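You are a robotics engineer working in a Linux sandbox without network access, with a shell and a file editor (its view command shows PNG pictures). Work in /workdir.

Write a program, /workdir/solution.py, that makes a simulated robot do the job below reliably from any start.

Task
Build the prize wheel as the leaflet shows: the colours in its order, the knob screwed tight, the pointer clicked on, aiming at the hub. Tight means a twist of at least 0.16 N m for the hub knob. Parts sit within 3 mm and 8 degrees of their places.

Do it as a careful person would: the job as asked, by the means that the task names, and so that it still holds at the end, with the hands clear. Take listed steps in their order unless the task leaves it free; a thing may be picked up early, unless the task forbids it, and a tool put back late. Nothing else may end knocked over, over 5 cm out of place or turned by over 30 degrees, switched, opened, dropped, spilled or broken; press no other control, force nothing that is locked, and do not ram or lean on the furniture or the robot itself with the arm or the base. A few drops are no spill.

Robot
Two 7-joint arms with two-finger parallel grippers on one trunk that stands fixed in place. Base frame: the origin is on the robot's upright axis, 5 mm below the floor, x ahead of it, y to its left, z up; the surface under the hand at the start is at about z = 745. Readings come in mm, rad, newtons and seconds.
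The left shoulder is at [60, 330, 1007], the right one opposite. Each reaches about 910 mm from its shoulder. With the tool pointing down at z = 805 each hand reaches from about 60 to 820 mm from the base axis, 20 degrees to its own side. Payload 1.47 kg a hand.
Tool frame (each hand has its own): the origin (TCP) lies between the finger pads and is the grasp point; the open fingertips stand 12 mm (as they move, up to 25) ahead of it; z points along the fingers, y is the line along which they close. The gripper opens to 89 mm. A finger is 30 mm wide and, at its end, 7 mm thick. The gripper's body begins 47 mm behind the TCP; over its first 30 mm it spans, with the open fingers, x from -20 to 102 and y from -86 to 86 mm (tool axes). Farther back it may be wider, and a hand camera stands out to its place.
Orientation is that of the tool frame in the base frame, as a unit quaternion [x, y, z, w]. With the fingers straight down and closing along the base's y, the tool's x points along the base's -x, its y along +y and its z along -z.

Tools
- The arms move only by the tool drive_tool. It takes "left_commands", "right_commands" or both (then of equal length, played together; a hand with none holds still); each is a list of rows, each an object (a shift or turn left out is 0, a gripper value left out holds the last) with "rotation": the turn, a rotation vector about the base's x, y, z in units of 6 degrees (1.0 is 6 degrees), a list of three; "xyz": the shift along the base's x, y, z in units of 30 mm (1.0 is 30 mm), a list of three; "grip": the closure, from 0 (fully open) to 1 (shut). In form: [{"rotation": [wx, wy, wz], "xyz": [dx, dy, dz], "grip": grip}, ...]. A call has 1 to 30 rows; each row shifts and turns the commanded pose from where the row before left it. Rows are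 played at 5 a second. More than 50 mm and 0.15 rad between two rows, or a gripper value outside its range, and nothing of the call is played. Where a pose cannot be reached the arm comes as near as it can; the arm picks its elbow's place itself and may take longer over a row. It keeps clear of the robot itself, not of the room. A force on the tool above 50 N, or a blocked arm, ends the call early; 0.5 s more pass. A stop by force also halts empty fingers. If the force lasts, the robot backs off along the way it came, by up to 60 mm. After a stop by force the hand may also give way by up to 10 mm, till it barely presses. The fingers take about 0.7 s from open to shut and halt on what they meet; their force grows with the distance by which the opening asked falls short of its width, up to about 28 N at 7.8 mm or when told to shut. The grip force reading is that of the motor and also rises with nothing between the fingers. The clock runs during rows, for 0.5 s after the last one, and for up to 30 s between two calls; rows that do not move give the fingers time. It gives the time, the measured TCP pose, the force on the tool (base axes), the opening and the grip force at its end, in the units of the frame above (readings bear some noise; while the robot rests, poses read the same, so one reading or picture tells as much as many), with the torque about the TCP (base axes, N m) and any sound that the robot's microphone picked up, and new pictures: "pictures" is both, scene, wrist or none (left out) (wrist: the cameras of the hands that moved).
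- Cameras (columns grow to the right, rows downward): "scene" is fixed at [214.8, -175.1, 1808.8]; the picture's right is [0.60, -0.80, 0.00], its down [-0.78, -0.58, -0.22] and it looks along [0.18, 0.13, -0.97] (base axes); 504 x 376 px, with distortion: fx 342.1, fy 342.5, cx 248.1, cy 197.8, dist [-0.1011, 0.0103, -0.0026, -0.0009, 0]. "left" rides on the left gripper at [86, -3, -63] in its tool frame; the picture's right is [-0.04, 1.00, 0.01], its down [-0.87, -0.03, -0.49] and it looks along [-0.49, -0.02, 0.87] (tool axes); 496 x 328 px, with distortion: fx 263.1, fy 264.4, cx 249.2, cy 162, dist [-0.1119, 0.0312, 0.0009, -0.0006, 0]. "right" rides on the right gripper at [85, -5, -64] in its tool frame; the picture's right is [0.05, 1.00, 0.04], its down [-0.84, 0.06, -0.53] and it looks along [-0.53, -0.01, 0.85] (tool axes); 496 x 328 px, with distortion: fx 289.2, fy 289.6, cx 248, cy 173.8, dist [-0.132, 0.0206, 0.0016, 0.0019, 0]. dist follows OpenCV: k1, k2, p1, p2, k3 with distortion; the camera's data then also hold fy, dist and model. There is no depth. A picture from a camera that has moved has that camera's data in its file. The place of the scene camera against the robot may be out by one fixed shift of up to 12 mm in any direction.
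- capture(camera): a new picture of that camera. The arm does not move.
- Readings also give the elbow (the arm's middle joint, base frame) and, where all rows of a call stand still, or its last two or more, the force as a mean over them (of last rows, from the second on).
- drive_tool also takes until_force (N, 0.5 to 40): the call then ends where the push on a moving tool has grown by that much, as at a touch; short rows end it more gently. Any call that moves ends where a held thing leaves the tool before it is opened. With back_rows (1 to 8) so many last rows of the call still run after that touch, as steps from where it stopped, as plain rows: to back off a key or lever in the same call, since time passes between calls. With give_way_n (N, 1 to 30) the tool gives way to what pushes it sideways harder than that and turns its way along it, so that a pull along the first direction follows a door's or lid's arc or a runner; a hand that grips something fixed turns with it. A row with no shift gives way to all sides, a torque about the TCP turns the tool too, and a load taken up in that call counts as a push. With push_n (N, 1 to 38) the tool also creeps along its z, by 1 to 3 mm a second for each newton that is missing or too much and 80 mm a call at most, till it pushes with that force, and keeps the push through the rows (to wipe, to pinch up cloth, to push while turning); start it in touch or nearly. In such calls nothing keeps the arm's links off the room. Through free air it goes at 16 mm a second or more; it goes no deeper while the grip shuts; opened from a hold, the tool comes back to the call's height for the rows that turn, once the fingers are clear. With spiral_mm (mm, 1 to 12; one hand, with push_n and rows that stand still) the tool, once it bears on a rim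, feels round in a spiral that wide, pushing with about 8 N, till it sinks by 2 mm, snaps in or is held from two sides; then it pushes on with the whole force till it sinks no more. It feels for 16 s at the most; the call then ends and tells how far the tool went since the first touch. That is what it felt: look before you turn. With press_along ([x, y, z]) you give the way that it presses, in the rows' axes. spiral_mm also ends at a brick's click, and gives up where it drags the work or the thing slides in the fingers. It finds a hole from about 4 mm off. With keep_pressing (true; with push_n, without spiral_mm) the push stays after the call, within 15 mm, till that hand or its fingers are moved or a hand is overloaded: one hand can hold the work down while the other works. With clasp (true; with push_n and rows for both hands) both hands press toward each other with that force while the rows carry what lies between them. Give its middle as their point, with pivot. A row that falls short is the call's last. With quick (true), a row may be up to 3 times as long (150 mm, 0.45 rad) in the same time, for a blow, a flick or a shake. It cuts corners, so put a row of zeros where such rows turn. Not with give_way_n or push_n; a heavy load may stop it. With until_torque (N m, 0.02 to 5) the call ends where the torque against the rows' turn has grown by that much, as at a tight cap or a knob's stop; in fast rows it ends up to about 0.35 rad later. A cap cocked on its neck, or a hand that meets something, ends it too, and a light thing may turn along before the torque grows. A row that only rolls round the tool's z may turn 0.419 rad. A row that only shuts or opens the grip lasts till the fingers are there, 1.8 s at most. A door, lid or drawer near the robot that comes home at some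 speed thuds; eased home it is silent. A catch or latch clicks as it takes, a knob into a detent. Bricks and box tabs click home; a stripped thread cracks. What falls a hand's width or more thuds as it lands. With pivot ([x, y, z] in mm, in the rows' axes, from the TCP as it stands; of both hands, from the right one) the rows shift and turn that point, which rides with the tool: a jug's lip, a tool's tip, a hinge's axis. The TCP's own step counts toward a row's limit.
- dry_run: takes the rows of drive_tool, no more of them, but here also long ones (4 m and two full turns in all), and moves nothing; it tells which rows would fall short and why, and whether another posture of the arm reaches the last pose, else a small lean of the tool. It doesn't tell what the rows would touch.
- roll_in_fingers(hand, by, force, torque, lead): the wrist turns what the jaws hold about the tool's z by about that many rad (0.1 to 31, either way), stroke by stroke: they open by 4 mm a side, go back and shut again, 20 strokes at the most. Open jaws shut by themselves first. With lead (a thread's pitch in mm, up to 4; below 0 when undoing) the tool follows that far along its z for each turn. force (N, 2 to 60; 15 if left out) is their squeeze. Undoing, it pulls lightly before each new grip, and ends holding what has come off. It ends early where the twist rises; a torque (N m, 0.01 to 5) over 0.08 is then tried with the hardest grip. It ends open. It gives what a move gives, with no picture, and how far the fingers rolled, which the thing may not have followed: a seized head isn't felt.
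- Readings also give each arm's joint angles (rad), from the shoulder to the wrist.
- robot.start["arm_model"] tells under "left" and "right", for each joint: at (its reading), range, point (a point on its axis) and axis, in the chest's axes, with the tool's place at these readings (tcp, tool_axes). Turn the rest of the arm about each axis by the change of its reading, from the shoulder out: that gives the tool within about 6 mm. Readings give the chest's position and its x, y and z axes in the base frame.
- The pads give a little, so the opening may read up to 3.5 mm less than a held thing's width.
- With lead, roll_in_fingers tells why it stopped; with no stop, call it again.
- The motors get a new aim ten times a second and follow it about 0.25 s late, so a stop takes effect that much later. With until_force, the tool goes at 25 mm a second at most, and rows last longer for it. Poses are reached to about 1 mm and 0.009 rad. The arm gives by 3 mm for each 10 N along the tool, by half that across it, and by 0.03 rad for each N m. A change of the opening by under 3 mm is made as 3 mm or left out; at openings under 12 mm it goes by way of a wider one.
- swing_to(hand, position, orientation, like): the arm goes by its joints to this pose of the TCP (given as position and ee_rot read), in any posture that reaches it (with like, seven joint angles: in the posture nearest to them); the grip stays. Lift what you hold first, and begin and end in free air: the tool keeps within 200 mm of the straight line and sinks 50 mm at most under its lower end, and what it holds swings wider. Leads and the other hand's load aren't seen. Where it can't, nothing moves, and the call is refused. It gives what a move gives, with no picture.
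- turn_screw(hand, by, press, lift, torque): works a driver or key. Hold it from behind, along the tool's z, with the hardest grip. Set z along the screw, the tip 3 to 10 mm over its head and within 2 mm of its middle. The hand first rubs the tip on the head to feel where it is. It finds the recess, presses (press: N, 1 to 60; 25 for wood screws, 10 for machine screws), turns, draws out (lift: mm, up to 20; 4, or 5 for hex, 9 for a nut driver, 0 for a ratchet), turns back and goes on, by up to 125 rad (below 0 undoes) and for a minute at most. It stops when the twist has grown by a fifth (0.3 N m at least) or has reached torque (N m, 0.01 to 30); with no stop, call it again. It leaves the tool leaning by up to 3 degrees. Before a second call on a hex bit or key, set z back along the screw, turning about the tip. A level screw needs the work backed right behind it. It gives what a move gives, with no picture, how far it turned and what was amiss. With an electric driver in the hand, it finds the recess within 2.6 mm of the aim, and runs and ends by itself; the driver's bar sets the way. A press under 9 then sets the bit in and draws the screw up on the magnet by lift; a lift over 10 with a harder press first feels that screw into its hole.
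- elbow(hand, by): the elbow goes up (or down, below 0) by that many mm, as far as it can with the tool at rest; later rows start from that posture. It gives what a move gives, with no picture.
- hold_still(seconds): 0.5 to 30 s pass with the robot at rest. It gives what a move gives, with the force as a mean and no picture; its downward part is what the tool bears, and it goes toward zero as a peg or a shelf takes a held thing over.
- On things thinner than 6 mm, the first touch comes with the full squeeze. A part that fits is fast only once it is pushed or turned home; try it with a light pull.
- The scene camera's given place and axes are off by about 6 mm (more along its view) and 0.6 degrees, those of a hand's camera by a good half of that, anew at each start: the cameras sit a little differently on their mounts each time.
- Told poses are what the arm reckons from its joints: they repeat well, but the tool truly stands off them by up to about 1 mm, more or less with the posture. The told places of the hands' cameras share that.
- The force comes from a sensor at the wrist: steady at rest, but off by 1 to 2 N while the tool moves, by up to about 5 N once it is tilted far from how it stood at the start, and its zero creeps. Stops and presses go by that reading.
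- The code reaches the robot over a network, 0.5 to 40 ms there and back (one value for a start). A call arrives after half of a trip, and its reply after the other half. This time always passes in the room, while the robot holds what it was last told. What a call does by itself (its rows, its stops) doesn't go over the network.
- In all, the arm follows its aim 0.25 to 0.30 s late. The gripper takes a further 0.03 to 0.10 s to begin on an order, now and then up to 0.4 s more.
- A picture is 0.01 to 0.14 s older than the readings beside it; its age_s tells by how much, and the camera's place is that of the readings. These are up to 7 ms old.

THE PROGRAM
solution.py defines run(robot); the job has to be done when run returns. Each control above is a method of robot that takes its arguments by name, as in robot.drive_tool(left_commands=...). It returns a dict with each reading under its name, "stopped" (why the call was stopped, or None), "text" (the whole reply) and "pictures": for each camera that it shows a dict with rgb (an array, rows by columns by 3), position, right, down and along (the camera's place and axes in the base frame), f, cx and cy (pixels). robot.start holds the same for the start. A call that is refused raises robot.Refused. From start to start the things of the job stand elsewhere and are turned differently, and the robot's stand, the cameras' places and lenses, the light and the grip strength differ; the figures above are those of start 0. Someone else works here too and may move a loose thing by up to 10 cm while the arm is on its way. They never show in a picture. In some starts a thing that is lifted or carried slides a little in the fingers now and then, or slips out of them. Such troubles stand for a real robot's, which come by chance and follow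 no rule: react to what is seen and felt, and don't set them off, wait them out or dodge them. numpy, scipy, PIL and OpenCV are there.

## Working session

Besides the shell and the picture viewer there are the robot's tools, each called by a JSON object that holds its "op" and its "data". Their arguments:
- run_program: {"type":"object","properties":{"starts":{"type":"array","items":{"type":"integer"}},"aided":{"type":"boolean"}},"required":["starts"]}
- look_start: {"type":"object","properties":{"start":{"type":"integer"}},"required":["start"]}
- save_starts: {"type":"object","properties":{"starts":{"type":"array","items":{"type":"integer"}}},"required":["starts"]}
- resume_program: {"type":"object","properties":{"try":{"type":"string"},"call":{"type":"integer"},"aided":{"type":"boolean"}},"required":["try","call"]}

Start 0 reads:
t: 0.0
left_position: [438.1, 149.2, 1004.0]
left_ee_rot: [0.0, 1.0, 0.0, 0.0]
left_force: [0.0, 0.0, 0.0]
left_torque: [0.0, 0.0, 0.0]
left_grip_width: 88.8
left_grip_force: 0.1
left_joint angles: [0.84, -0.204, -0.365, 2.138, -0.077, 1.196, -2.63]
left_elbow: [65.9, 351.1, 1304.1]
right_position: [501.9, -301.9, 1033.3]
right_ee_rot: [0.001, 1.0, -0.001, 0.001]
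right_force: [0.0, 0.0, 0.0]
right_torque: [0.0, 0.0, 0.0]
right_grip_width: 88.8
right_grip_force: 0.1
right_joint angles: [1.597, -0.59, -1.223, 1.951, -0.557, 1.436, -2.621]
right_elbow: [112.9, -477.0, 1260.8]
chest position: [0.1, 0.1, 1006.8]
chest axes: [[1.0, -0.0001, 0.0], [0.0001, 1.0, 0.0], [0.0, 0.0, 1.0]]
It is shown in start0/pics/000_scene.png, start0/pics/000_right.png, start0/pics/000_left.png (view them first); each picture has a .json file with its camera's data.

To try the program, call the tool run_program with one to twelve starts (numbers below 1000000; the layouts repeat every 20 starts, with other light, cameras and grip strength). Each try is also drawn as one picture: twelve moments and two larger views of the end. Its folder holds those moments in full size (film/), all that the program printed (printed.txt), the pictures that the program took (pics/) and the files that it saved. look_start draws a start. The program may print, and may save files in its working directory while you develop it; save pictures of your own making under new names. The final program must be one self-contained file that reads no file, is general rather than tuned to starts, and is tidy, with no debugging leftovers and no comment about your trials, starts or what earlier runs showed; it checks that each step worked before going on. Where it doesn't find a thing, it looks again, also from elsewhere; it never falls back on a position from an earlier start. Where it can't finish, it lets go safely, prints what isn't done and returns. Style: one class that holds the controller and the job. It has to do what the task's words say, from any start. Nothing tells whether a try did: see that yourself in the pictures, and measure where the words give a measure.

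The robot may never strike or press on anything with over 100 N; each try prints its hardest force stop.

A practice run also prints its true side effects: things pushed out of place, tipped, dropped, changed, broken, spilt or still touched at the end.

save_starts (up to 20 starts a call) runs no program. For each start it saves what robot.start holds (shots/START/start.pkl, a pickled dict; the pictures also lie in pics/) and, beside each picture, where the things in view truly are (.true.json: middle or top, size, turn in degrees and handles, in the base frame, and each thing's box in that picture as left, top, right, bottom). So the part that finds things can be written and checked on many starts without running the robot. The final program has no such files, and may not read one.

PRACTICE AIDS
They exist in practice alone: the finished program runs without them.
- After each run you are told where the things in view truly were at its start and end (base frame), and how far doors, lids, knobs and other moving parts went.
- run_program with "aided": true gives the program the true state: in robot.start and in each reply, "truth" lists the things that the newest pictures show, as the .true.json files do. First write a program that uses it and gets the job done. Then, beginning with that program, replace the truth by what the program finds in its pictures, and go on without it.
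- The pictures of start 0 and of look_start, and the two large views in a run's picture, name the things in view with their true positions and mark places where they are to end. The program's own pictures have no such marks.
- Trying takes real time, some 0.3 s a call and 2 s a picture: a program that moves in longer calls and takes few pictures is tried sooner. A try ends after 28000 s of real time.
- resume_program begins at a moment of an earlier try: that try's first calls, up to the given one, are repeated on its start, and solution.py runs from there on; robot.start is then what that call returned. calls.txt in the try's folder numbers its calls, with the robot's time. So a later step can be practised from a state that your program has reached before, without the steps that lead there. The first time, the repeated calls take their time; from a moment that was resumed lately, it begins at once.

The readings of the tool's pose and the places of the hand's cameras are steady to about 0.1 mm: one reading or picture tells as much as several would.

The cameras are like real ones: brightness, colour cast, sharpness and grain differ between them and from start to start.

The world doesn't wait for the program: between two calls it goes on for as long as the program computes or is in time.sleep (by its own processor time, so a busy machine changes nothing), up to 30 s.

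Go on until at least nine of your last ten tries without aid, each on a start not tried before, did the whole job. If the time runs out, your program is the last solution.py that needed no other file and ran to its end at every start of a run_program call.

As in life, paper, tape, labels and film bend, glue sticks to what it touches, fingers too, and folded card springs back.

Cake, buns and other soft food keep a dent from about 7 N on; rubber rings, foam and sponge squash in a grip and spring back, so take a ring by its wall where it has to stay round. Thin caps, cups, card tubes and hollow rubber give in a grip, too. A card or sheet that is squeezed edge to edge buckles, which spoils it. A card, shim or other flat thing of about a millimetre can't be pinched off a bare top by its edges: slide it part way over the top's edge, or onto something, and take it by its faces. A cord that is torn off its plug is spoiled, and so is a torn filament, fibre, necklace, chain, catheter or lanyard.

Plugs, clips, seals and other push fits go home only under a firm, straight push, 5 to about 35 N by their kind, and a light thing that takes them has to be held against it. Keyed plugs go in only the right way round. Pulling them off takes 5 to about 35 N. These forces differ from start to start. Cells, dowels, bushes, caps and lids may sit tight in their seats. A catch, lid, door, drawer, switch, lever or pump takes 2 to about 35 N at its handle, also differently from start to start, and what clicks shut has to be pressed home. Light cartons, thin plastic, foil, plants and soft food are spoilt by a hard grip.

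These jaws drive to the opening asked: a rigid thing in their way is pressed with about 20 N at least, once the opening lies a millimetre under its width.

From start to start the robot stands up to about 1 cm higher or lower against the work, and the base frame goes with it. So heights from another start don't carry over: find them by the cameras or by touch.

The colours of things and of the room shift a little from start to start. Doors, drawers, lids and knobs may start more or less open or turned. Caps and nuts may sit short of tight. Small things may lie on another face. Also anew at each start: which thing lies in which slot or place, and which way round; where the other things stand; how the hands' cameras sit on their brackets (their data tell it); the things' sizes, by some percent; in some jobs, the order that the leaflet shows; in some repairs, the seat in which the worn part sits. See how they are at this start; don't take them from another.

```bash
cd /workdir; ls -laR . | head -50; cat start0/pics/*.json; nproc; python3 -c "import cv2, numpy, scipy; print(cv2.__version__, numpy.__version__, scipy.__version__)"
```

```text
.:
total 16
drwxr-xr-x  4 agent agent 4096 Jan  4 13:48 .
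drwxr-xr-x 22 root  root  4096 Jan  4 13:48 ..
drwxr-xr-x  2 agent agent 4096 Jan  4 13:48 pics
drwxr-xr-x  3 agent agent 4096 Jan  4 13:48 start0

./pics:
total 8
drwxr-xr-x 2 agent agent 4096 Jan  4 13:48 .
drwxr-xr-x 4 agent agent 4096 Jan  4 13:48 ..

./start0:
total 12
drwxr-xr-x 3 agent agent 4096 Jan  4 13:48 .
drwxr-xr-x 4 agent agent 4096 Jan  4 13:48 ..
drwxr-xr-x 2 agent agent 4096 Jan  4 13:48 pics

./start0/pics:
total 740
drwxr-xr-x 2 agent agent   4096 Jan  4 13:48 .
drwxr-xr-x 3 agent agent   4096 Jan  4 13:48 ..
-rw-r--r-- 1 agent agent    277 Jan  1  1970 000_left.json
-rw-r--r-- 1 agent agent 226684 Jan  1  1970 000_left.png
-rw-r--r-- 1 agent agent    274 Jan  1  1970 000_right.json
-rw-r--r-- 1 agent agent 202983 Jan  1  1970 000_right.png
-rw-r--r-- 1 agent agent    277 Jan  1  1970 000_scene.json
-rw-r--r-- 1 agent agent 301838 Jan  1  1970 000_scene.png
{"position": [351.9, 145.7, 1066.2], "right": [0.0424, 0.9991, -0.0063], "down": [0.8739, -0.0339, 0.4847], "along": [0.4842, -0.0261, -0.8746], "f": 263.1, "cx": 249.2, "cy": 162.0, "fy": 264.4, "dist": [-0.1119, 0.0312, 0.0009, -0.0006, 0], "model": "radial", "age_s": 0.104}{"position": [416.2, -306.6, 1095.9], "right": [-0.0466, 0.998, -0.0415], "down": [0.8441, 0.0615, 0.5327], "along": [0.5342, -0.0102, -0.8453], "f": 289.2, "cx": 248.0, "cy": 173.8, "fy": 289.6, "dist": [-0.132, 0.0206, 0.0016, 0.0019, 0], "model": "radial", "age_s": 0.13}{"position": [214.8, -175.1, 1808.8], "right": [0.5985, -0.8011, 0.0], "down": [-0.7807, -0.5832, -0.2242], "along": [0.1797, 0.1342, -0.9745], "f": 342.1, "cx": 248.1, "cy": 197.8, "fy": 342.5, "dist": [-0.1011, 0.0103, -0.0026, -0.0009, 0], "model": "radial", "age_s": 0.099}2
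4.12.0 2.3.5 1.16.1
```

View /workdir/start0/pics/000_scene.png

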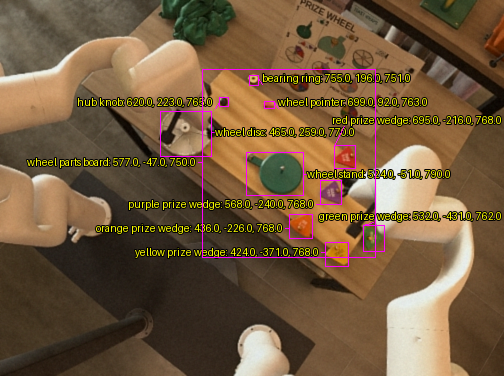

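View /workdir/start0/pics/000_right.png

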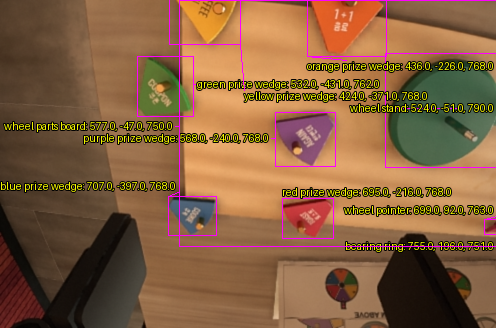

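View /workdir/start0/pics/000_left.png

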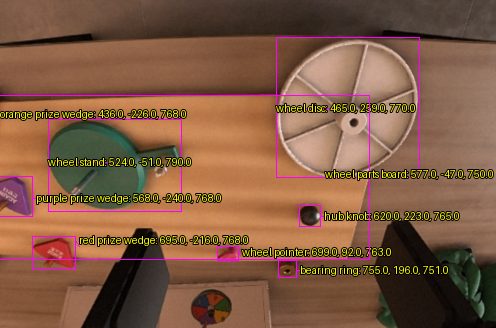

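{"op": "save_starts", "data": {"starts": [0,1,2,3,4,5,6,7,8,9,10,11,12,13,14,15,16,17,18,19]}}

```text
shots/0: start.pkl, pics/000_scene.true.json, pics/000_right.true.json, pics/000_left.true.json
shots/1: start.pkl, pics/000_scene.true.json, pics/000_right.true.json, pics/000_left.true.json
shots/2: start.pkl, pics/000_scene.true.json, pics/000_right.true.json, pics/000_left.true.json
shots/3: start.pkl, pics/000_scene.true.json, pics/000_right.true.json, pics/000_left.true.json
shots/4: start.pkl, pics/000_scene.true.json, pics/000_right.true.json, pics/000_left.true.json
shots/5: start.pkl, pics/000_scene.true.json, pics/000_right.true.json, pics/000_left.true.json
shots/6: start.pkl, pics/000_scene.true.json, pics/000_right.true.json, pics/000_left.true.json
shots/7: start.pkl, pics/000_scene.true.json, pics/000_right.true.json, pics/000_left.true.json
shots/8: start.pkl, pics/000_scene.true.json, pics/000_right.true.json, pics/000_left.true.json
shots/9: start.pkl, pics/000_scene.true.json, pics/000_right.true.json, pics/000_left.true.json
shots/10: start.pkl, pics/000_scene.true.json, pics/000_right.true.json, pics/000_left.true.json
shots/11: start.pkl, pics/000_scene.true.json, pics/000_right.true.json, pics/000_left.true.json
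shots/12: start.pkl, pics/000_scene.true.json, pics/000_right.true.json, pics/000_left.true.json
shots/13: start.pkl, pics/000_scene.true.json, pics/000_right.true.json, pics/000_left.true.json
shots/14: start.pkl, pics/000_scene.true.json, pics/000_right.true.json, pics/000_left.true.json
shots/15: start.pkl, pics/000_scene.true.json, pics/000_right.true.json, pics/000_left.true.json
shots/16: start.pkl, pics/000_scene.true.json, pics/000_right.true.json, pics/000_left.true.json
shots/17: start.pkl, pics/000_scene.true.json, pics/000_right.true.json, pics/000_left.true.json
shots/18: start.pkl, pics/000_scene.true.json, pics/000_right.true.json, pics/000_left.true.json
shots/19: start.pkl, pics/000_scene.true.json, pics/000_right.true.json, pics/000_left.true.json
```

{"op": "look_start", "data": {"start": 1}}

```text
t: 0.0
left_position: [467.9, 182.1, 1040.6]
left_ee_rot: [0.0, 1.0, 0.0, 0.0]
left_force: [0.0, 0.0, 0.0]
left_torque: [0.0, 0.0, 0.0]
left_grip_width: 88.8
left_grip_force: 0.2
left_joint angles: [1.342, -0.258, -0.888, 1.991, -0.206, 1.319, -2.62]
left_elbow: [90.0, 381.0, 1298.8]
right_position: [399.0, -234.7, 1080.4]
right_ee_rot: [0.0, 1.0, 0.0, 0.0]
right_force: [0.0, 0.0, 0.0]
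right_torque: [0.0, 0.0, 0.0]
right_grip_width: 88.8
right_grip_force: 0.0
right_joint angles: [1.122, -0.564, -0.627, 2.117, -0.319, 1.501, -2.545]
right_elbow: [34.9, -451.8, 1277.2]
chest position: [-0.1, -0.0, 1007.1]
chest axes: [[1.0, -0.0001, 0.0], [0.0001, 1.0, 0.0], [0.0, 0.0, 1.0]]
pictures: runs/002_start1/pics/000_scene.png, runs/002_start1/pics/000_right.png, runs/002_start1/pics/000_left.png
```

```bash
cd /workdir; ls -R shots/0 runs; cat shots/0/pics/000_scene.true.json; echo; python3 -c "
import pickle
d=pickle.load(open('shots/0/start.pkl','rb'))
for k,v in d.items():
    if k=='pictures':
        for c,p in v.items(): print(c,{a:(b if a!='rgb' else b.shape) for a,b in p.items()})
    else: print(k,':',v)
"
```

```text
runs:
002_start1

runs/002_start1:
pics

runs/002_start1/pics:
000_left.json
000_left.png
000_right.json
000_right.png
000_scene.json
000_scene.png

shots/0:
pics
start.pkl

shots/0/pics:
000_left.json
000_left.png
000_left.true.json
000_right.json
000_right.png
000_right.true.json
000_scene.json
000_scene.png
000_scene.true.json
{"time_s": 0.0, "things": [{"name": "wheel stand", "centre": [524.0, -51.0, 790.0], "size": [138.0, 190.0, 71.0], "yaw": 8.0, "tilt": 0, "foot_top_z": [755.0, 826.0], "box": [246, 152, 303, 195]}, {"name": "bearing ring", "centre": [755.0, 196.0, 751.0], "size": [33.0, 31.0, 11.0], "yaw": 96.0, "tilt": 0, "foot_top_z": [745.0, 756.0], "box": [249, 75, 258, 85]}, {"name": "wheel disc", "centre": [465.0, 259.0, 770.0], "size": [174.0, 174.0, 31.0], "yaw": 53.0, "tilt": 0, "foot_top_z": [755.0, 785.0], "box": [160, 111, 211, 156]}, {"name": "purple prize wedge", "centre": [568.0, -240.0, 768.0], "size": [79.0, 65.0, 26.0], "yaw": -136.0, "tilt": 0, "foot_top_z": [755.0, 781.0], "box": [320, 180, 341, 204]}, {"name":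 "red prize wedge", "centre": [695.0, -216.0, 768.0], "size": [79.0, 65.0, 26.0], "yaw": -133.0, "tilt": 0, "foot_top_z": [755.0, 781.0], "box": [334, 145, 355, 168]}, {"name": "blue prize wedge", "centre": [707.0, -397.0, 768.0], "size": [79.0, 65.0, 26.0], "yaw": -30.0, "tilt": 0, "foot_top_z": [755.0, 781.0]}, {"name": "orange prize wedge", "centre": [436.0, -226.0, 768.0], "size": [79.0, 65.0, 26.0], "yaw": 87.0, "tilt": 0, "foot_top_z": [755.0, 781.0], "box": [289, 214, 312, 238]}, {"name": "green prize wedge", "centre": [532.0, -431.0, 762.0], "size": [79.0, 65.0, 26.0], "yaw": 42.0, "tilt": 12, "foot_top_z": [739.0, 785.0], "box": [363, 225, 384, 251]}, {"name": "yellow prize wedge", "centre": [424.0, -371.0, 768.0], "size": [79.0, 65.0, 26.0], "yaw": -24.0, "tilt": 0, "foot_top_z": [755.0, 781.0], "box": [325, 242, 348, 266]}, {"name": "hub knob", "centre": [620.0, 223.0, 765.0], "size": [29.0, 27.0, 21.0], "yaw": 59.0, "tilt": 0, "foot_top_z": [755.0, 776.0], "box": [219, 97, 228, 106]}, {"name": "wheel pointer", "centre": [699.0, 92.0, 763.0], "size": [17.0, 37.0, 17.0], "yaw": 21.0, "tilt": 0, "foot_top_z": [755.0, 772.0], "box": [264, 101, 274, 108]}, {"name": "wheel parts board", "centre": [577.0, -47.0, 750.0], "size": [705.0, 290.0, 10.0], "yaw": -92.0, "tilt": 0, "foot_top_z": [745.0, 755.0], "box": [202, 69, 375, 257]}]}
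stopped : None
text : t: 0.0
left_position: [438.1, 149.2, 1004.0]
left_ee_rot: [0.0, 1.0, 0.0, 0.0]
left_force: [0.0, 0.0, 0.0]
left_torque: [0.0, 0.0, 0.0]
left_grip_width: 88.8
left_grip_force: 0.1
left_joint angles: [0.84, -0.204, -0.365, 2.138, -0.077, 1.196, -2.63]
left_elbow: [65.9, 351.1, 1304.1]
right_position: [501.9, -301.9, 1033.3]
right_ee_rot: [0.001, 1.0, -0.001, 0.001]
right_force: [0.0, 0.0, 0.0]
right_torque: [0.0, 0.0, 0.0]
right_grip_width: 88.8
right_grip_force: 0.1
right_joint angles: [1.597, -0.59, -1.223, 1.951, -0.557, 1.436, -2.621]
right_elbow: [112.9, -477.0, 1260.8]
chest position: [0.1, 0.1, 1006.8]
chest axes: [[1.0, -0.0001, 0.0], [0.0001, 1.0, 0.0], [0.0, 0.0, 1.0]]
t : 0.0
left_position : [438.1, 149.2, 1004.0]
left_ee_rot : [0.0, 1.0, 0.0, 0.0]
left_force : [0.0, 0.0, 0.0]
left_torque : [0.0, 0.0, 0.0]
left_grip_width : 88.8
left_grip_force : 0.1
left_joint angles : [0.84, -0.204, -0.365, 2.138, -0.077, 1.196, -2.63]
left_elbow : [65.9, 351.1, 1304.1]
right_position : [501.9, -301.9, 1033.3]
right_ee_rot : [0.001, 1.0, -0.001, 0.001]
right_force : [0.0, 0.0, 0.0]
right_torque : [0.0, 0.0, 0.0]
right_grip_width : 88.8
right_grip_force : 0.1
right_joint angles : [1.597, -0.59, -1.223, 1.951, -0.557, 1.436, -2.621]
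right_elbow : [112.9, -477.0, 1260.8]
chest position : [0.1, 0.1, 1006.8]
chest axes : [[1.0, -0.0001, 0.0], [0.0001, 1.0, 0.0], [0.0, 0.0, 1.0]]
scene {'position': array([ 214.8, -175.1, 1808.8]), 'right': array([ 0.5985, -0.8011,  0.    ]), 'down': array([-0.7807, -0.5832, -0.2242]), 'along': array([ 0.1797,  0.1342, -0.9745]), 'f': 342.1, 'cx': 248.1, 'cy': 197.8, 'fy': 342.5, 'dist': array([-0.1011,  0.0103, -0.0026, -0.0009,  0.    ]), 'model': 'radial', 'age_s': 0.099, 'rgb': (376, 504, 3)}
right {'position': array([ 416.2, -306.6, 1095.9]), 'right': array([-0.0466,  0.998 , -0.0415]), 'down': array([0.8441, 0.0615, 0.5327]), 'along': array([ 0.5342, -0.0102, -0.8453]), 'f': 289.2, 'cx': 248.0, 'cy': 173.8, 'fy': 289.6, 'dist': array([-0.132 ,  0.0206,  0.0016,  0.0019,  0.    ]), 'model': 'radial', 'age_s': 0.13, 'rgb': (328, 496, 3)}
left {'position': array([ 351.9,  145.7, 1066.2]), 'right': array([ 0.0424,  0.9991, -0.0063]), 'down': array([ 0.8739, -0.0339,  0.4847]), 'along': array([ 0.4842, -0.0261, -0.8746]), 'f': 263.1, 'cx': 249.2, 'cy': 162.0, 'fy': 264.4, 'dist': array([-0.1119,  0.0312,  0.0009, -0.0006,  0.    ]), 'model': 'radial', 'age_s': 0.104, 'rgb': (328, 496, 3)}
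arm_model : {'left': {'at': [0.83985, -0.2049, -0.36408, 2.13785, -0.07749, 1.19607, -2.63021], 'range': [[-3.05433, 3.05433], [-2.02458, 2.05949], [-3.05433, 3.05433], [-0.05236, 3.15905], [-3.05433, 3.05433], [-1.65806, 3.10669], [-3.05433, 3.05433]], 'point': [[60.0, 330.0, 0.0], [60.0, 330.0, 0.0], [20.2, 374.4, 286.9], [66.2, 351.1, 296.9], [371.8, 186.6, 243.6], [371.8, 186.6, 243.6], [438.1, 149.3, 146.7]], 'axis': [[0.0, 0.0, -1.0], [0.7446, 0.6676, 0.0], [0.1359, -0.1516, -0.9791], [0.463, 0.8834, -0.0725], [-0.8118, 0.4555, 0.3654], [0.4892, 0.8722, -0.0004], [-0.0003, 0.0006, 1.0]], 'slides': [False, False, False, False, False, False, False], 'tcp': [438.1, 149.2, -3.1], 'tool_axes': [[-1.0, -0.0002, -0.0003], [-0.0002, 1.0, -0.0006], [0.0003, -0.0006, -1.0]]}, 'right': {'at': [1.59663, -0.58922, -1.22348, 1.9518, -0.55693, 1.43641, -2.62131], 'range': [[-3.05433, 3.05433], [-2.02458, 2.05949], [-3.05433, 3.05433], [-0.05236, 3.15905], [-3.05433, 3.05433], [-1.65806, 3.10669], [-3.05433, 3.05433]], 'point': [[60.0, -330.0, 0.0], [60.0, -330.0, 0.0], [64.2, -492.8, 243.6], [113.2, -476.7, 253.5], [435.8, -339.4, 273.0], [435.8, -339.4, 273.0], [501.9, -301.8, 176.0]], 'axis': [[0.0, 0.0, 1.0], [-0.9997, -0.0258, 0.0], [0.0144, -0.5556, 0.8313], [-0.3604, 0.7727, 0.5226], [0.8605, 0.4917, -0.1336], [-0.4963, 0.8681, -0.0015], [0.0011, -0.0011, -1.0]], 'slides': [False, False, False, False, False, False, False], 'tcp': [502.0, -301.9, 26.3], 'tool_axes': [[-1.0, 0.0009, -0.0011], [0.0009, 1.0, -0.0011], [0.0011, -0.0011, -1.0]]}}
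```

View /workdir/runs/002_start1/pics/000_scene.png

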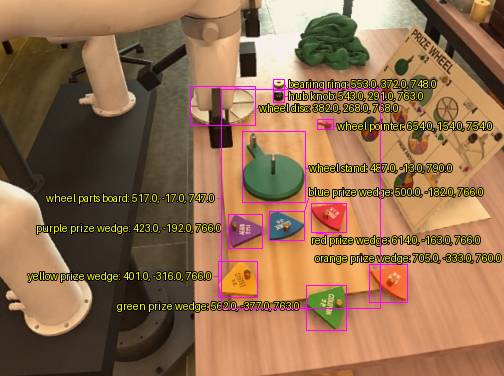

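```bash
cd /workdir; mkdir -p tmp; cat > tmp/mont.py <<'E'
import pickle,numpy as np,cv2
for cam in ['scene','left','right']:
  for part in range(2):
    ims=[]
    for s in range(part*10,part*10+10):
        d=pickle.load(open(f'shots/{s}/start.pkl','rb'))
        im=d['pictures'][cam]['rgb'][:,:,::-1].copy()
        cv2.putText(im,str(s),(5,20),0,0.7,(0,255,255),2)
        ims.append(im)
    while len(ims)%4: ims.append(ims[0]*0)
    cv2.imwrite(f'tmp/m_{cam}{part}.png',np.vstack([np.hstack(ims[i:i+4]) for i in range(0,len(ims),4)]))
E
python3 tmp/mont.py
python3 - <<'E'
import json,pickle
for s in range(20):
    T={}
    for c in ['scene','left','right']:
        for t in json.load(open(f'/workdir/shots/{s}/pics/000_{c}.true.json'))['things']: T[t['name']]=t
    d=pickle.load(open(f'/workdir/shots/{s}/start.pkl','rb'))
    p=d['pictures']['scene']
    print('==',s,p['position'],p['along'],p['f'],d['left_position'],d['right_position'],d['pictures']['left']['f'],d['pictures']['right']['f'])
    for n in sorted(T):
        t=T[n]; print('  ',n[:12],[int(x) for x in t['centre']],[int(x) for x in t['size']],int(t['yaw']),t['tilt'],[int(x) for x in t['foot_top_z']], end=';')
    print()
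E
```

```text
== 0 [ 214.8 -175.1 1808.8] [ 0.1797  0.1342 -0.9745] 342.1 [438.1, 149.2, 1004.0] [501.9, -301.9, 1033.3] 263.1 289.2
   bearing ring [755, 196, 751] [33, 31, 11] 96 0 [745, 756];   blue prize w [707, -397, 768] [79, 65, 26] -30 0 [755, 781];   green prize  [532, -431, 762] [79, 65, 26] 42 12 [739, 785];   hub knob [620, 223, 765] [29, 27, 21] 59 0 [755, 776];   orange prize [436, -226, 768] [79, 65, 26] 87 0 [755, 781];   purple prize [568, -240, 768] [79, 65, 26] -136 0 [755, 781];   red prize we [695, -216, 768] [79, 65, 26] -133 0 [755, 781];   wheel disc [465, 259, 770] [174, 174, 31] 53 0 [755, 785];   wheel parts  [577, -47, 750] [705, 290, 10] -92 0 [745, 755];   wheel pointe [699, 92, 763] [17, 37, 17] 21 0 [755, 772];   wheel stand [524, -51, 790] [138, 190, 71] 8 0 [755, 826];   yellow prize [424, -371, 768] [79, 65, 26] -24 0 [755, 781];
== 1 [ 429.2 -774.9 1481.1] [ 0.0683  0.7109 -0.7   ] 439.7 [467.9, 182.1, 1040.6] [399.0, -234.7, 1080.4] 280.3 294.6
   bearing ring [553, 372, 748] [35, 33, 12] 15 0 [742, 754];   blue prize w [500, -182, 766] [84, 69, 28] -158 0 [752, 779];   green prize  [562, -377, 763] [84, 69, 28] -109 9 [741, 784];   hub knob [543, 291, 763] [31, 29, 23] -2 0 [752, 774];   orange prize [705, -333, 760] [84, 69, 28] 132 11 [736, 784];   purple prize [423, -192, 766] [84, 69, 28] 85 0 [752, 779];   red prize we [614, -163, 766] [84, 69, 28] 126 0 [752, 779];   wheel disc [382, 268, 768] [186, 186, 33] -59 0 [752, 785];   wheel parts  [517, -17, 747] [682, 282, 10] -88 0 [742, 752];   wheel pointe [654, 154, 754] [18, 40, 18] -86 11 [742, 767];   wheel stand [487, -13, 790] [147, 203, 76] 20 0 [752, 828];   yellow prize [401, -316, 766] [84, 69, 28] -70 0 [752, 779];
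== 2 [ 241.8  645.2 1774.7] [ 0.1362 -0.5739 -0.8075] 467.3 [378.7, 572.4, 1083.6] [422.5, -188.8, 1078.7] 266.6 261.8
   bearing ring [756, 190, 754] [37, 35, 13] -177 0 [748, 760];   blue prize w [506, -314, 772] [89, 73, 29] -170 0 [757, 786];   green prize  [400, -339, 772] [89, 73, 29] 113 0 [757, 786];   hub knob [633, 260, 769] [32, 31, 24] 100 0 [757, 781];   orange prize [519, -156, 772] [89, 73, 29] -61 0 [757, 786];   purple prize [326, -160, 772] [89, 73, 29] -62 0 [757, 786];   red prize we [650, -392, 762] [89, 73, 29] 81 0 [748, 777];   wheel disc [495, 277, 774] [196, 196, 34] 135 0 [757, 792];   wheel leafle [765, -93, 876] [405, 186, 256] -97 0 [748, 1003];   wheel parts  [489, -19, 752] [691, 292, 10] -99 0 [748, 757];   wheel pointe [709, 205, 754] [19, 42, 19] 23 89 [738, 769];   wheel stand [524, -6, 797] [155, 213, 80] -84 0 [757, 837];   yellow prize [297, -302, 772] [89, 73, 29] -94 0 [757, 786];
== 3 [  85.6  738.2 1411. ] [ 0.401  -0.6221 -0.6724] 395.3 [403.2, 227.3, 1037.0] [373.1, -116.8, 1101.8] 274.0 260.0
   bearing ring [563, 429, 764] [33, 31, 12] -46 0 [758, 770];   blue prize w [265, -40, 769] [80, 65, 26] 72 13 [746, 791];   green prize  [419, -262, 766] [80, 65, 26] -44 11 [743, 789];   hub knob [526, 317, 769] [29, 28, 21] 99 0 [758, 779];   orange prize [603, -173, 765] [80, 65, 26] -178 10 [743, 787];   purple prize [550, -99, 771] [80, 65, 26] 73 0 [758, 784];   red prize we [411, -70, 771] [80, 65, 26] -41 0 [758, 784];   wheel disc [394, 348, 773] [176, 176, 31] -63 0 [758, 789];   wheel leafle [744, 176, 873] [396, 182, 250] -94 0 [748, 998];   wheel parts  [427, 106, 753] [683, 295, 10] -91 0 [748, 758];   wheel pointe [547, 230, 767] [17, 38, 17] 86 0 [758, 775];   wheel stand [402, 121, 794] [140, 192, 72] 4 0 [758, 830];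   yellow prize [298, -275, 761] [80, 65, 26] -7 0 [748, 774];
== 4 [ 239.7  152.2 1808.7] [ 0.1702 -0.0289 -0.985 ] 390.5 [436.8, 307.8, 1084.2] [381.4, -89.5, 1066.6] 285.9 261.8
   bearing ring [583, 295, 761] [32, 31, 11] -128 0 [755, 767];   blue prize w [650, -174, 768] [78, 64, 26] -61 0 [755, 781];   green prize  [532, -192, 768] [78, 64, 26] 142 0 [755, 781];   hub knob [607, 368, 766] [28, 27, 21] 102 0 [755, 776];   orange prize [615, -74, 768] [78, 64, 26] -167 0 [755, 781];   purple prize [749, -137, 758] [78, 64, 26] 100 0 [745, 771];   red prize we [448, -68, 768] [78, 64, 26] 4 0 [755, 781];   wheel disc [385, 405, 770] [172, 172, 30] -68 0 [755, 785];   wheel leafle [790, 227, 873] [405, 186, 256] -88 0 [745, 1001];   wheel parts  [508, 113, 750] [700, 289, 10] -82 0 [745, 755];   wheel pointe [641, 220, 764] [17, 37, 17] 144 0 [755, 772];   wheel stand [549, 132, 790] [136, 187, 70] -102 0 [755, 826];   yellow prize [417, -245, 768] [78, 64, 26] -15 0 [755, 781];
== 5 [-242.  -745.8 2203.1] [ 0.3825  0.4355 -0.8149] 481.4 [408.8, 216.1, 1028.5] [412.4, -210.9, 1049.9] 243.4 275.7
   bearing ring [705, 223, 750] [34, 32, 12] -133 0 [744, 756];   blue prize w [303, -271, 767] [82, 67, 27] -57 0 [754, 781];   green prize  [422, -302, 767] [82, 67, 27] 38 0 [754, 781];   hub knob [565, 337, 765] [30, 28, 22] 67 0 [754, 776];   orange prize [555, -323, 766] [82, 67, 27] 169 16 [743, 789];   purple prize [301, -97, 767] [82, 67, 27] -132 0 [754, 781];   red prize we [517, -122, 767] [82, 67, 27] 178 0 [754, 781];   wheel disc [400, 274, 770] [180, 180, 32] -94 0 [754, 786];   wheel leafle [767, -44, 870] [398, 183, 252] -85 0 [744, 996];   wheel parts  [445, 37, 749] [675, 296, 10] -97 0 [744, 754];   wheel pointe [632, 238, 750] [18, 39, 18] 100 89 [736, 764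];   wheel stand [462, 47, 791] [142, 196, 74] -100 0 [754, 828];   yellow prize [421, -172, 767] [82, 67, 27] -38 0 [754, 781];
== 6 [ 261.9 -993.7 2283.4] [ 0.1583  0.5404 -0.8264] 467.3 [377.2, 104.5, 1099.4] [398.9, -233.6, 1068.5] 263.1 277.9
   bearing ring [575, 108, 762] [34, 32, 12] 62 0 [756, 768];   blue prize w [419, -240, 765] [81, 67, 27] -95 9 [745, 785];   green prize  [717, -328, 770] [81, 67, 27] 121 0 [756, 783];   hub knob [666, 286, 758] [30, 28, 22] -86 0 [747, 769];   orange prize [811, -292, 760] [81, 67, 27] 139 0 [747, 774];   purple prize [589, -321, 770] [81, 67, 27] 43 0 [756, 783];   red prize we [672, -192, 770] [81, 67, 27] -164 0 [756, 783];   wheel disc [437, 243, 772] [180, 180, 32] -61 0 [756, 788];   wheel parts  [550, -35, 752] [690, 288, 9] -77 0 [747, 756];   wheel pointe [593, 193, 765] [18, 38, 18] 27 0 [756, 774];   wheel stand [572, -38, 793] [142, 195, 74] -58 0 [756, 830];   yellow prize [533, -227, 770] [81, 67, 27] -126 0 [756, 783];
== 7 [ 171.9  618.8 1714.9] [ 0.3987 -0.5459 -0.7369] 472.0 [459.5, 657.3, 1108.5] [422.0, -192.2, 1082.5] 258.4 289.8
   bearing ring [779, 392, 755] [32, 30, 11] 156 0 [750, 761];   blue prize w [406, -56, 767] [77, 63, 25] -150 12 [744, 790];   green prize  [519, -341, 762] [77, 63, 25] 74 0 [749, 775];   hub knob [731, 267, 770] [28, 27, 21] -66 0 [759, 780];   orange prize [684, -260, 772] [77, 63, 25] -60 0 [759, 785];   purple prize [549, -122, 772] [77, 63, 25] -109 0 [759, 785];   red prize we [673, -156, 772] [77, 63, 25] 137 0 [759, 785];   wheel disc [555, 228, 774] [171, 171, 30] 177 0 [759, 789];   wheel parts  [599, 30, 754] [675, 295, 10] -101 0 [749, 759];   wheel pointe [730, 176, 768] [17, 37, 17] -120 0 [759, 776];   wheel stand [604, 20, 794] [135, 186, 70] -112 0 [759, 829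];   yellow prize [368, -303, 766] [77, 63, 25] -91 10 [745, 786];
== 8 [ -11.5 -680.1 1457.7] [ 0.5387  0.4835 -0.6899] 449.9 [462.0, 28.9, 1039.4] [486.7, -446.0, 1090.6] 285.2 281.8
   bearing ring [827, 70, 755] [36, 34, 13] 10 0 [749, 761];   blue prize w [389, -319, 772] [86, 71, 28] -86 0 [758, 786];   green prize  [510, -311, 772] [86, 71, 28] -93 0 [758, 786];   hub knob [727, 132, 770] [31, 30, 23] -165 0 [758, 781];   orange prize [637, -483, 770] [86, 71, 28] 34 16 [741, 799];   purple prize [473, -439, 772] [86, 71, 28] -96 0 [758, 786];   red prize we [594, -360, 772] [86, 71, 28] 109 0 [758, 786];   wheel disc [523, 139, 775] [190, 190, 33] -112 0 [758, 792];   wheel parts  [545, -148, 753] [701, 300, 9] -102 0 [749, 758];   wheel pointe [709, 22, 768] [19, 41, 19] 78 0 [758, 777];   wheel stand [432, -139, 797] [151, 207, 78] 62 0 [758, 836];   yellow prize [350, -463, 772] [86, 71, 28] 2 0 [758, 786];
== 9 [ 429.6 -721.2 1438.4] [ 0.0441  0.7608 -0.6475] 412.1 [414.8, 205.9, 1072.7] [375.6, -110.8, 1084.1] 281.0 267.3
   bearing ring [613, 457, 749] [36, 34, 13] 136 18 [735, 762];   blue prize w [384, -123, 758] [87, 71, 29] -63 10 [735, 780];   green prize  [456, -282, 762] [87, 71, 29] -156 0 [747, 776];   hub knob [602, 343, 759] [32, 30, 23] -175 0 [747, 771];   orange prize [564, -52, 762] [87, 71, 29] 163 0 [747, 776];   purple prize [666, -217, 762] [87, 71, 29] -59 0 [747, 776];   red prize we [770, -177, 755] [87, 71, 29] 28 8 [733, 777];   wheel disc [398, 295, 764] [192, 192, 34] 27 0 [747, 781];   wheel parts  [519, 80, 742] [711, 298, 10] -79 0 [738, 747];   wheel pointe [600, 238, 757] [19, 41, 19] -138 0 [747, 766];   wheel stand [557, 79, 787] [152, 209, 79] -72 0 [747, 826];   yellow prize [539, -220, 762] [87, 71, 29] -46 0 [747, 776];
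== 10 [  46.1  800.4 1369.8] [ 0.4287 -0.6435 -0.6342] 360.2 [363.8, 286.4, 1089.3] [456.7, -74.4, 1003.2] 308.1 252.3
   bearing ring [715, 427, 738] [31, 30, 11] 144 0 [733, 744];   blue prize w [373, -54, 752] [76, 63, 25] -161 11 [731, 772];   green prize  [553, -158, 755] [76, 63, 25] -32 0 [742, 767];   hub knob [593, 496, 743] [28, 26, 20] 118 0 [733, 753];   orange prize [658, -23, 755] [76, 63, 25] -95 0 [742, 767];   purple prize [667, -129, 755] [76, 63, 25] -24 0 [742, 767];   red prize we [516, -37, 755] [76, 63, 25] -167 0 [742, 767];   wheel disc [374, 429, 757] [169, 169, 30] 58 0 [742, 772];   wheel leafle [793, 153, 857] [392, 180, 248] -84 0 [733, 981];   wheel parts  [497, 146, 738] [677, 293, 9] -78 0 [733, 742];   wheel pointe [607, 361, 744] [17, 36, 17] -49 11 [732, 756];   wheel stand [451, 124, 777] [133, 183, 69] -68 0 [742, 811];   yellow prize [448, -140, 755] [76, 63, 25] -47 0 [742, 767];
== 11 [ 230.8 1089.  1648.4] [ 0.2029 -0.7512 -0.6281] 472.0 [416.1, 202.1, 1087.6] [369.3, -130.8, 1085.1] 297.5 271.7
   bearing ring [785, 281, 746] [33, 32, 12] -91 0 [740, 752];   blue prize w [437, -95, 762] [81, 66, 27] -109 0 [749, 776];   green prize  [534, -117, 762] [81, 66, 27] 123 0 [749, 776];   hub knob [701, 358, 760] [30, 28, 22] 63 0 [749, 771];   orange prize [589, -315, 753] [81, 66, 27] -127 0 [740, 766];   purple prize [651, -101, 762] [81, 66, 27] 40 0 [749, 776];   red prize we [485, -225, 762] [81, 66, 27] -63 0 [749, 776];   wheel disc [514, 366, 765] [179, 179, 31] 24 0 [749, 781];   wheel parts  [570, 78, 745] [695, 283, 9] -102 0 [740, 749];   wheel pointe [633, 188, 758] [18, 38, 18] -44 0 [749, 767];   wheel stand [586, 68, 786] [142, 195, 73] -90 0 [749, 822];   yellow prize [406, -201, 762] [81, 66, 27] -34 0 [749, 776];
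== 12 [  82.4 -687.2 1177.1] [ 0.4429  0.8019 -0.4011] 419.7 [415.4, 204.4, 1023.9] [471.6, -140.6, 996.0] 283.2 280.0
   bearing ring [659, 445, 740] [34, 33, 12] -27 0 [733, 746];   blue prize w [574, -102, 757] [83, 68, 27] -118 0 [743, 771];   green prize  [474, -238, 757] [83, 68, 27] -85 0 [743, 771];   hub knob [646, 335, 749] [30, 29, 22] 58 24 [731, 768];   orange prize [486, -105, 757] [83, 68, 27] 175 0 [743, 771];   purple prize [570, -264, 757] [83, 68, 27] -100 0 [743, 771];   red prize we [344, -70, 757] [83, 68, 27] -103 0 [743, 771];   wheel disc [430, 310, 760] [184, 184, 32] 60 0 [743, 776];   wheel leafle [817, 78, 863] [411, 189, 260] -72 0 [733, 993];   wheel parts  [484, 62, 738] [707, 285, 10] -91 0 [733, 743];   wheel pointe [569, 243, 752] [18, 39, 18] -107 0 [743, 762];   wheel stand [483, 58, 781] [146, 200, 75] -3 0 [743, 819];   yellow prize [373, -281, 757] [83, 68, 27] -86 0 [743, 771];
== 13 [-149.9 -382.3 1478.5] [ 0.6199  0.4126 -0.6675] 409.1 [446.0, 122.9, 1016.1] [580.6, -274.4, 1000.4] 245.0 279.3
   bearing ring [671, 345, 754] [35, 33, 12] -79 0 [748, 760];   blue prize w [318, -80, 757] [85, 70, 28] -143 11 [733, 781];   green prize  [484, -174, 762] [85, 70, 28] -82 0 [748, 776];   hub knob [735, 277, 749] [31, 30, 23] 21 0 [738, 761];   orange prize [635, -321, 757] [85, 70, 28] 1 12 [731, 782];   purple prize [602, -183, 762] [85, 70, 28] 138 0 [748, 776];   red prize we [449, -272, 762] [85, 70, 28] -85 0 [748, 776];   wheel disc [469, 300, 764] [188, 188, 33] -160 0 [748, 781];   wheel leafle [817, -54, 863] [396, 182, 250] -98 0 [738, 988];   wheel parts  [511, 33, 743] [704, 294, 10] -99 0 [738, 748];   wheel pointe [663, 190, 757] [19, 40, 19] 60 0 [748, 766];   wheel stand [526, 9, 786] [149, 205, 77] -106 0 [748, 825];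   yellow prize [298, -250, 758] [85, 70, 28] 176 10 [737, 780];
== 14 [  21.   917.8 1636.2] [ 0.3196 -0.6885 -0.651 ] 462.7 [437.1, 153.1, 1070.9] [414.4, -298.2, 1059.9] 247.5 293.0
   bearing ring [612, 214, 755] [34, 32, 12] -35 0 [749, 761];   blue prize w [293, -256, 757] [83, 68, 27] -25 10 [734, 780];   green prize  [581, -171, 762] [83, 68, 27] 118 0 [749, 776];   hub knob [568, 251, 760] [30, 29, 22] -49 0 [749, 771];   orange prize [631, -347, 760] [83, 68, 27] 8 12 [737, 783];   purple prize [459, -336, 762] [83, 68, 27] -179 0 [749, 776];   red prize we [485, -205, 762] [83, 68, 27] -114 0 [749, 776];   wheel disc [381, 227, 765] [182, 182, 32] 52 0 [749, 781];   wheel parts  [476, -37, 744] [692, 296, 9] -91 0 [739, 749];   wheel pointe [583, 115, 758] [18, 39, 18] 149 0 [749, 767];   wheel stand [488, -32, 786] [144, 198, 75] -90 0 [749, 823];   yellow prize [337, -426, 753] [83, 68, 27] -27 0 [739, 766];
== 15 [ 218.3  -96.4 1794. ] [ 0.1905  0.2037 -0.9603] 414.8 [404.3, 324.9, 1059.5] [460.5, -47.1, 1006.0] 259.2 273.5
   bearing ring [448, 557, 748] [34, 32, 12] -137 0 [742, 754];   blue prize w [366, -5, 765] [82, 67, 27] 28 0 [752, 779];   green prize  [551, -203, 762] [82, 67, 27] 45 12 [738, 785];   hub knob [586, 454, 753] [30, 28, 22] -7 0 [742, 764];   orange prize [654, -120, 765] [82, 67, 27] -116 0 [752, 779];   purple prize [412, -164, 765] [82, 67, 27] 150 0 [752, 779];   red prize we [612, -38, 765] [82, 67, 27] -69 0 [752, 779];   wheel disc [337, 326, 768] [180, 180, 32] -113 0 [752, 784];   wheel leafle [753, 183, 866] [392, 180, 248] -80 0 [742, 990];   wheel parts  [471, 159, 747] [705, 287, 10] -78 0 [742, 752];   wheel pointe [539, 281, 761] [18, 39, 18] 30 0 [752, 770];   wheel stand [478, 165, 789] [143, 196, 74] -76 0 [752, 826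];   yellow prize [463, -37, 765] [82, 67, 27] -2 0 [752, 779];
== 16 [  409.6 -1002.6  1636.6] [ 0.0857  0.7725 -0.6291] 467.3 [407.3, 219.6, 1035.5] [441.1, -138.8, 1041.3] 276.1 275.2
   bearing ring [619, 463, 746] [37, 35, 13] -111 0 [740, 752];   blue prize w [753, -243, 764] [89, 73, 29] 111 0 [749, 778];   green prize  [487, -285, 764] [89, 73, 29] -52 0 [749, 778];   hub knob [692, 394, 751] [32, 31, 24] -155 0 [739, 763];   orange prize [591, -234, 764] [89, 73, 29] 7 0 [749, 778];   purple prize [676, -96, 764] [89, 73, 29] -64 0 [749, 778];   red prize we [574, -121, 764] [89, 73, 29] -108 0 [749, 778];   wheel disc [404, 336, 767] [196, 196, 34] -4 0 [749, 784];   wheel parts  [568, 55, 744] [690, 285, 10] -80 0 [739, 749];   wheel pointe [647, 205, 759] [19, 42, 19] 165 0 [749, 769];   wheel stand [573, 52, 789] [155, 213, 80] -62 0 [749, 829];   yellow prize [471, -155, 764] [89, 73, 29] -156 0 [749, 778];
== 17 [  44.2 -199.3 2168.2] [ 0.2843  0.1288 -0.95  ] 476.7 [442.8, 134.7, 1011.8] [419.2, -196.4, 1015.3] 295.6 297.5
   bearing ring [524, 212, 754] [32, 31, 11] 126 0 [748, 759];   blue prize w [363, -219, 761] [79, 64, 26] -81 0 [748, 774];   green prize  [507, -331, 761] [79, 64, 26] 55 0 [748, 774];   hub knob [553, 345, 758] [29, 27, 21] -154 0 [748, 769];   orange prize [624, -364, 751] [79, 64, 26] 119 0 [738, 764];   purple prize [458, -173, 761] [79, 64, 26] -94 0 [748, 774];   red prize we [669, -238, 751] [79, 64, 26] 176 0 [738, 764];   wheel disc [340, 268, 763] [173, 173, 30] -51 0 [748, 778];   wheel leafle [748, 58, 867] [407, 187, 257] -83 0 [738, 995];   wheel parts  [447, 6, 743] [701, 299, 10] -86 0 [738, 748];   wheel pointe [607, 149, 744] [17, 37, 17] 98 89 [730, 757];   wheel stand [403, 7, 783] [137, 188, 71] -66 0 [748, 819];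   yellow prize [326, -305, 761] [79, 64, 26] -152 0 [748, 774];
== 18 [ 257.4  852.3 1244.9] [ 0.1667 -0.8575 -0.4868] 407.3 [524.3, 201.2, 991.8] [376.7, -107.8, 1064.6] 263.0 264.5
   bearing ring [583, 416, 753] [33, 32, 12] 9 29 [739, 767];   blue prize w [460, -323, 754] [81, 66, 26] 3 0 [740, 767];   green prize  [288, -102, 759] [81, 66, 26] 94 11 [739, 779];   hub knob [648, 311, 751] [29, 28, 22] 54 0 [740, 762];   orange prize [502, -83, 763] [81, 66, 26] 168 0 [750, 776];   purple prize [353, -227, 763] [81, 66, 26] 6 0 [750, 776];   red prize we [650, -223, 754] [81, 66, 26] 179 0 [740, 767];   wheel disc [394, 311, 766] [178, 178, 31] -139 0 [750, 781];   wheel leafle [756, 62, 871] [414, 190, 262] -93 0 [740, 1002];   wheel parts  [461, 72, 745] [681, 298, 10] -91 0 [740, 750];   wheel pointe [573, 222, 759] [18, 38, 18] -179 0 [750, 768];   wheel stand [502, 93, 786] [141, 194, 73] -98 0 [750, 823];   yellow prize [535, -201, 763] [81, 66, 26] -139 0 [750, 776];
== 19 [  -2.8  589.3 1335.8] [ 0.5971 -0.56   -0.5744] 417.6 [380.0, 93.8, 1070.1] [359.9, -154.8, 1090.9] 247.1 289.2
   bearing ring [710, 344, 747] [35, 33, 12] 114 0 [741, 754];   blue prize w [490, -284, 755] [85, 70, 28] 153 0 [741, 769];   green prize  [421, -226, 755] [85, 70, 28] -15 0 [741, 769];   hub knob [763, 229, 743] [31, 30, 23] -160 0 [732, 755];   orange prize [637, -294, 755] [85, 70, 28] 123 0 [741, 769];   purple prize [534, -184, 755] [85, 70, 28] -122 0 [741, 769];   red prize we [721, -275, 746] [85, 70, 28] 61 0 [732, 760];   wheel disc [496, 251, 758] [188, 188, 33] 27 0 [741, 774];   wheel parts  [551, 9, 736] [715, 289, 9] -95 0 [732, 741];   wheel pointe [689, 170, 750] [19, 40, 19] -39 0 [741, 760];   wheel stand [587, 36, 780] [149, 205, 77] -105 0 [741, 818];   yellow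 prize [413, -327, 755] [85, 70, 28] -81 0 [741, 769];
```

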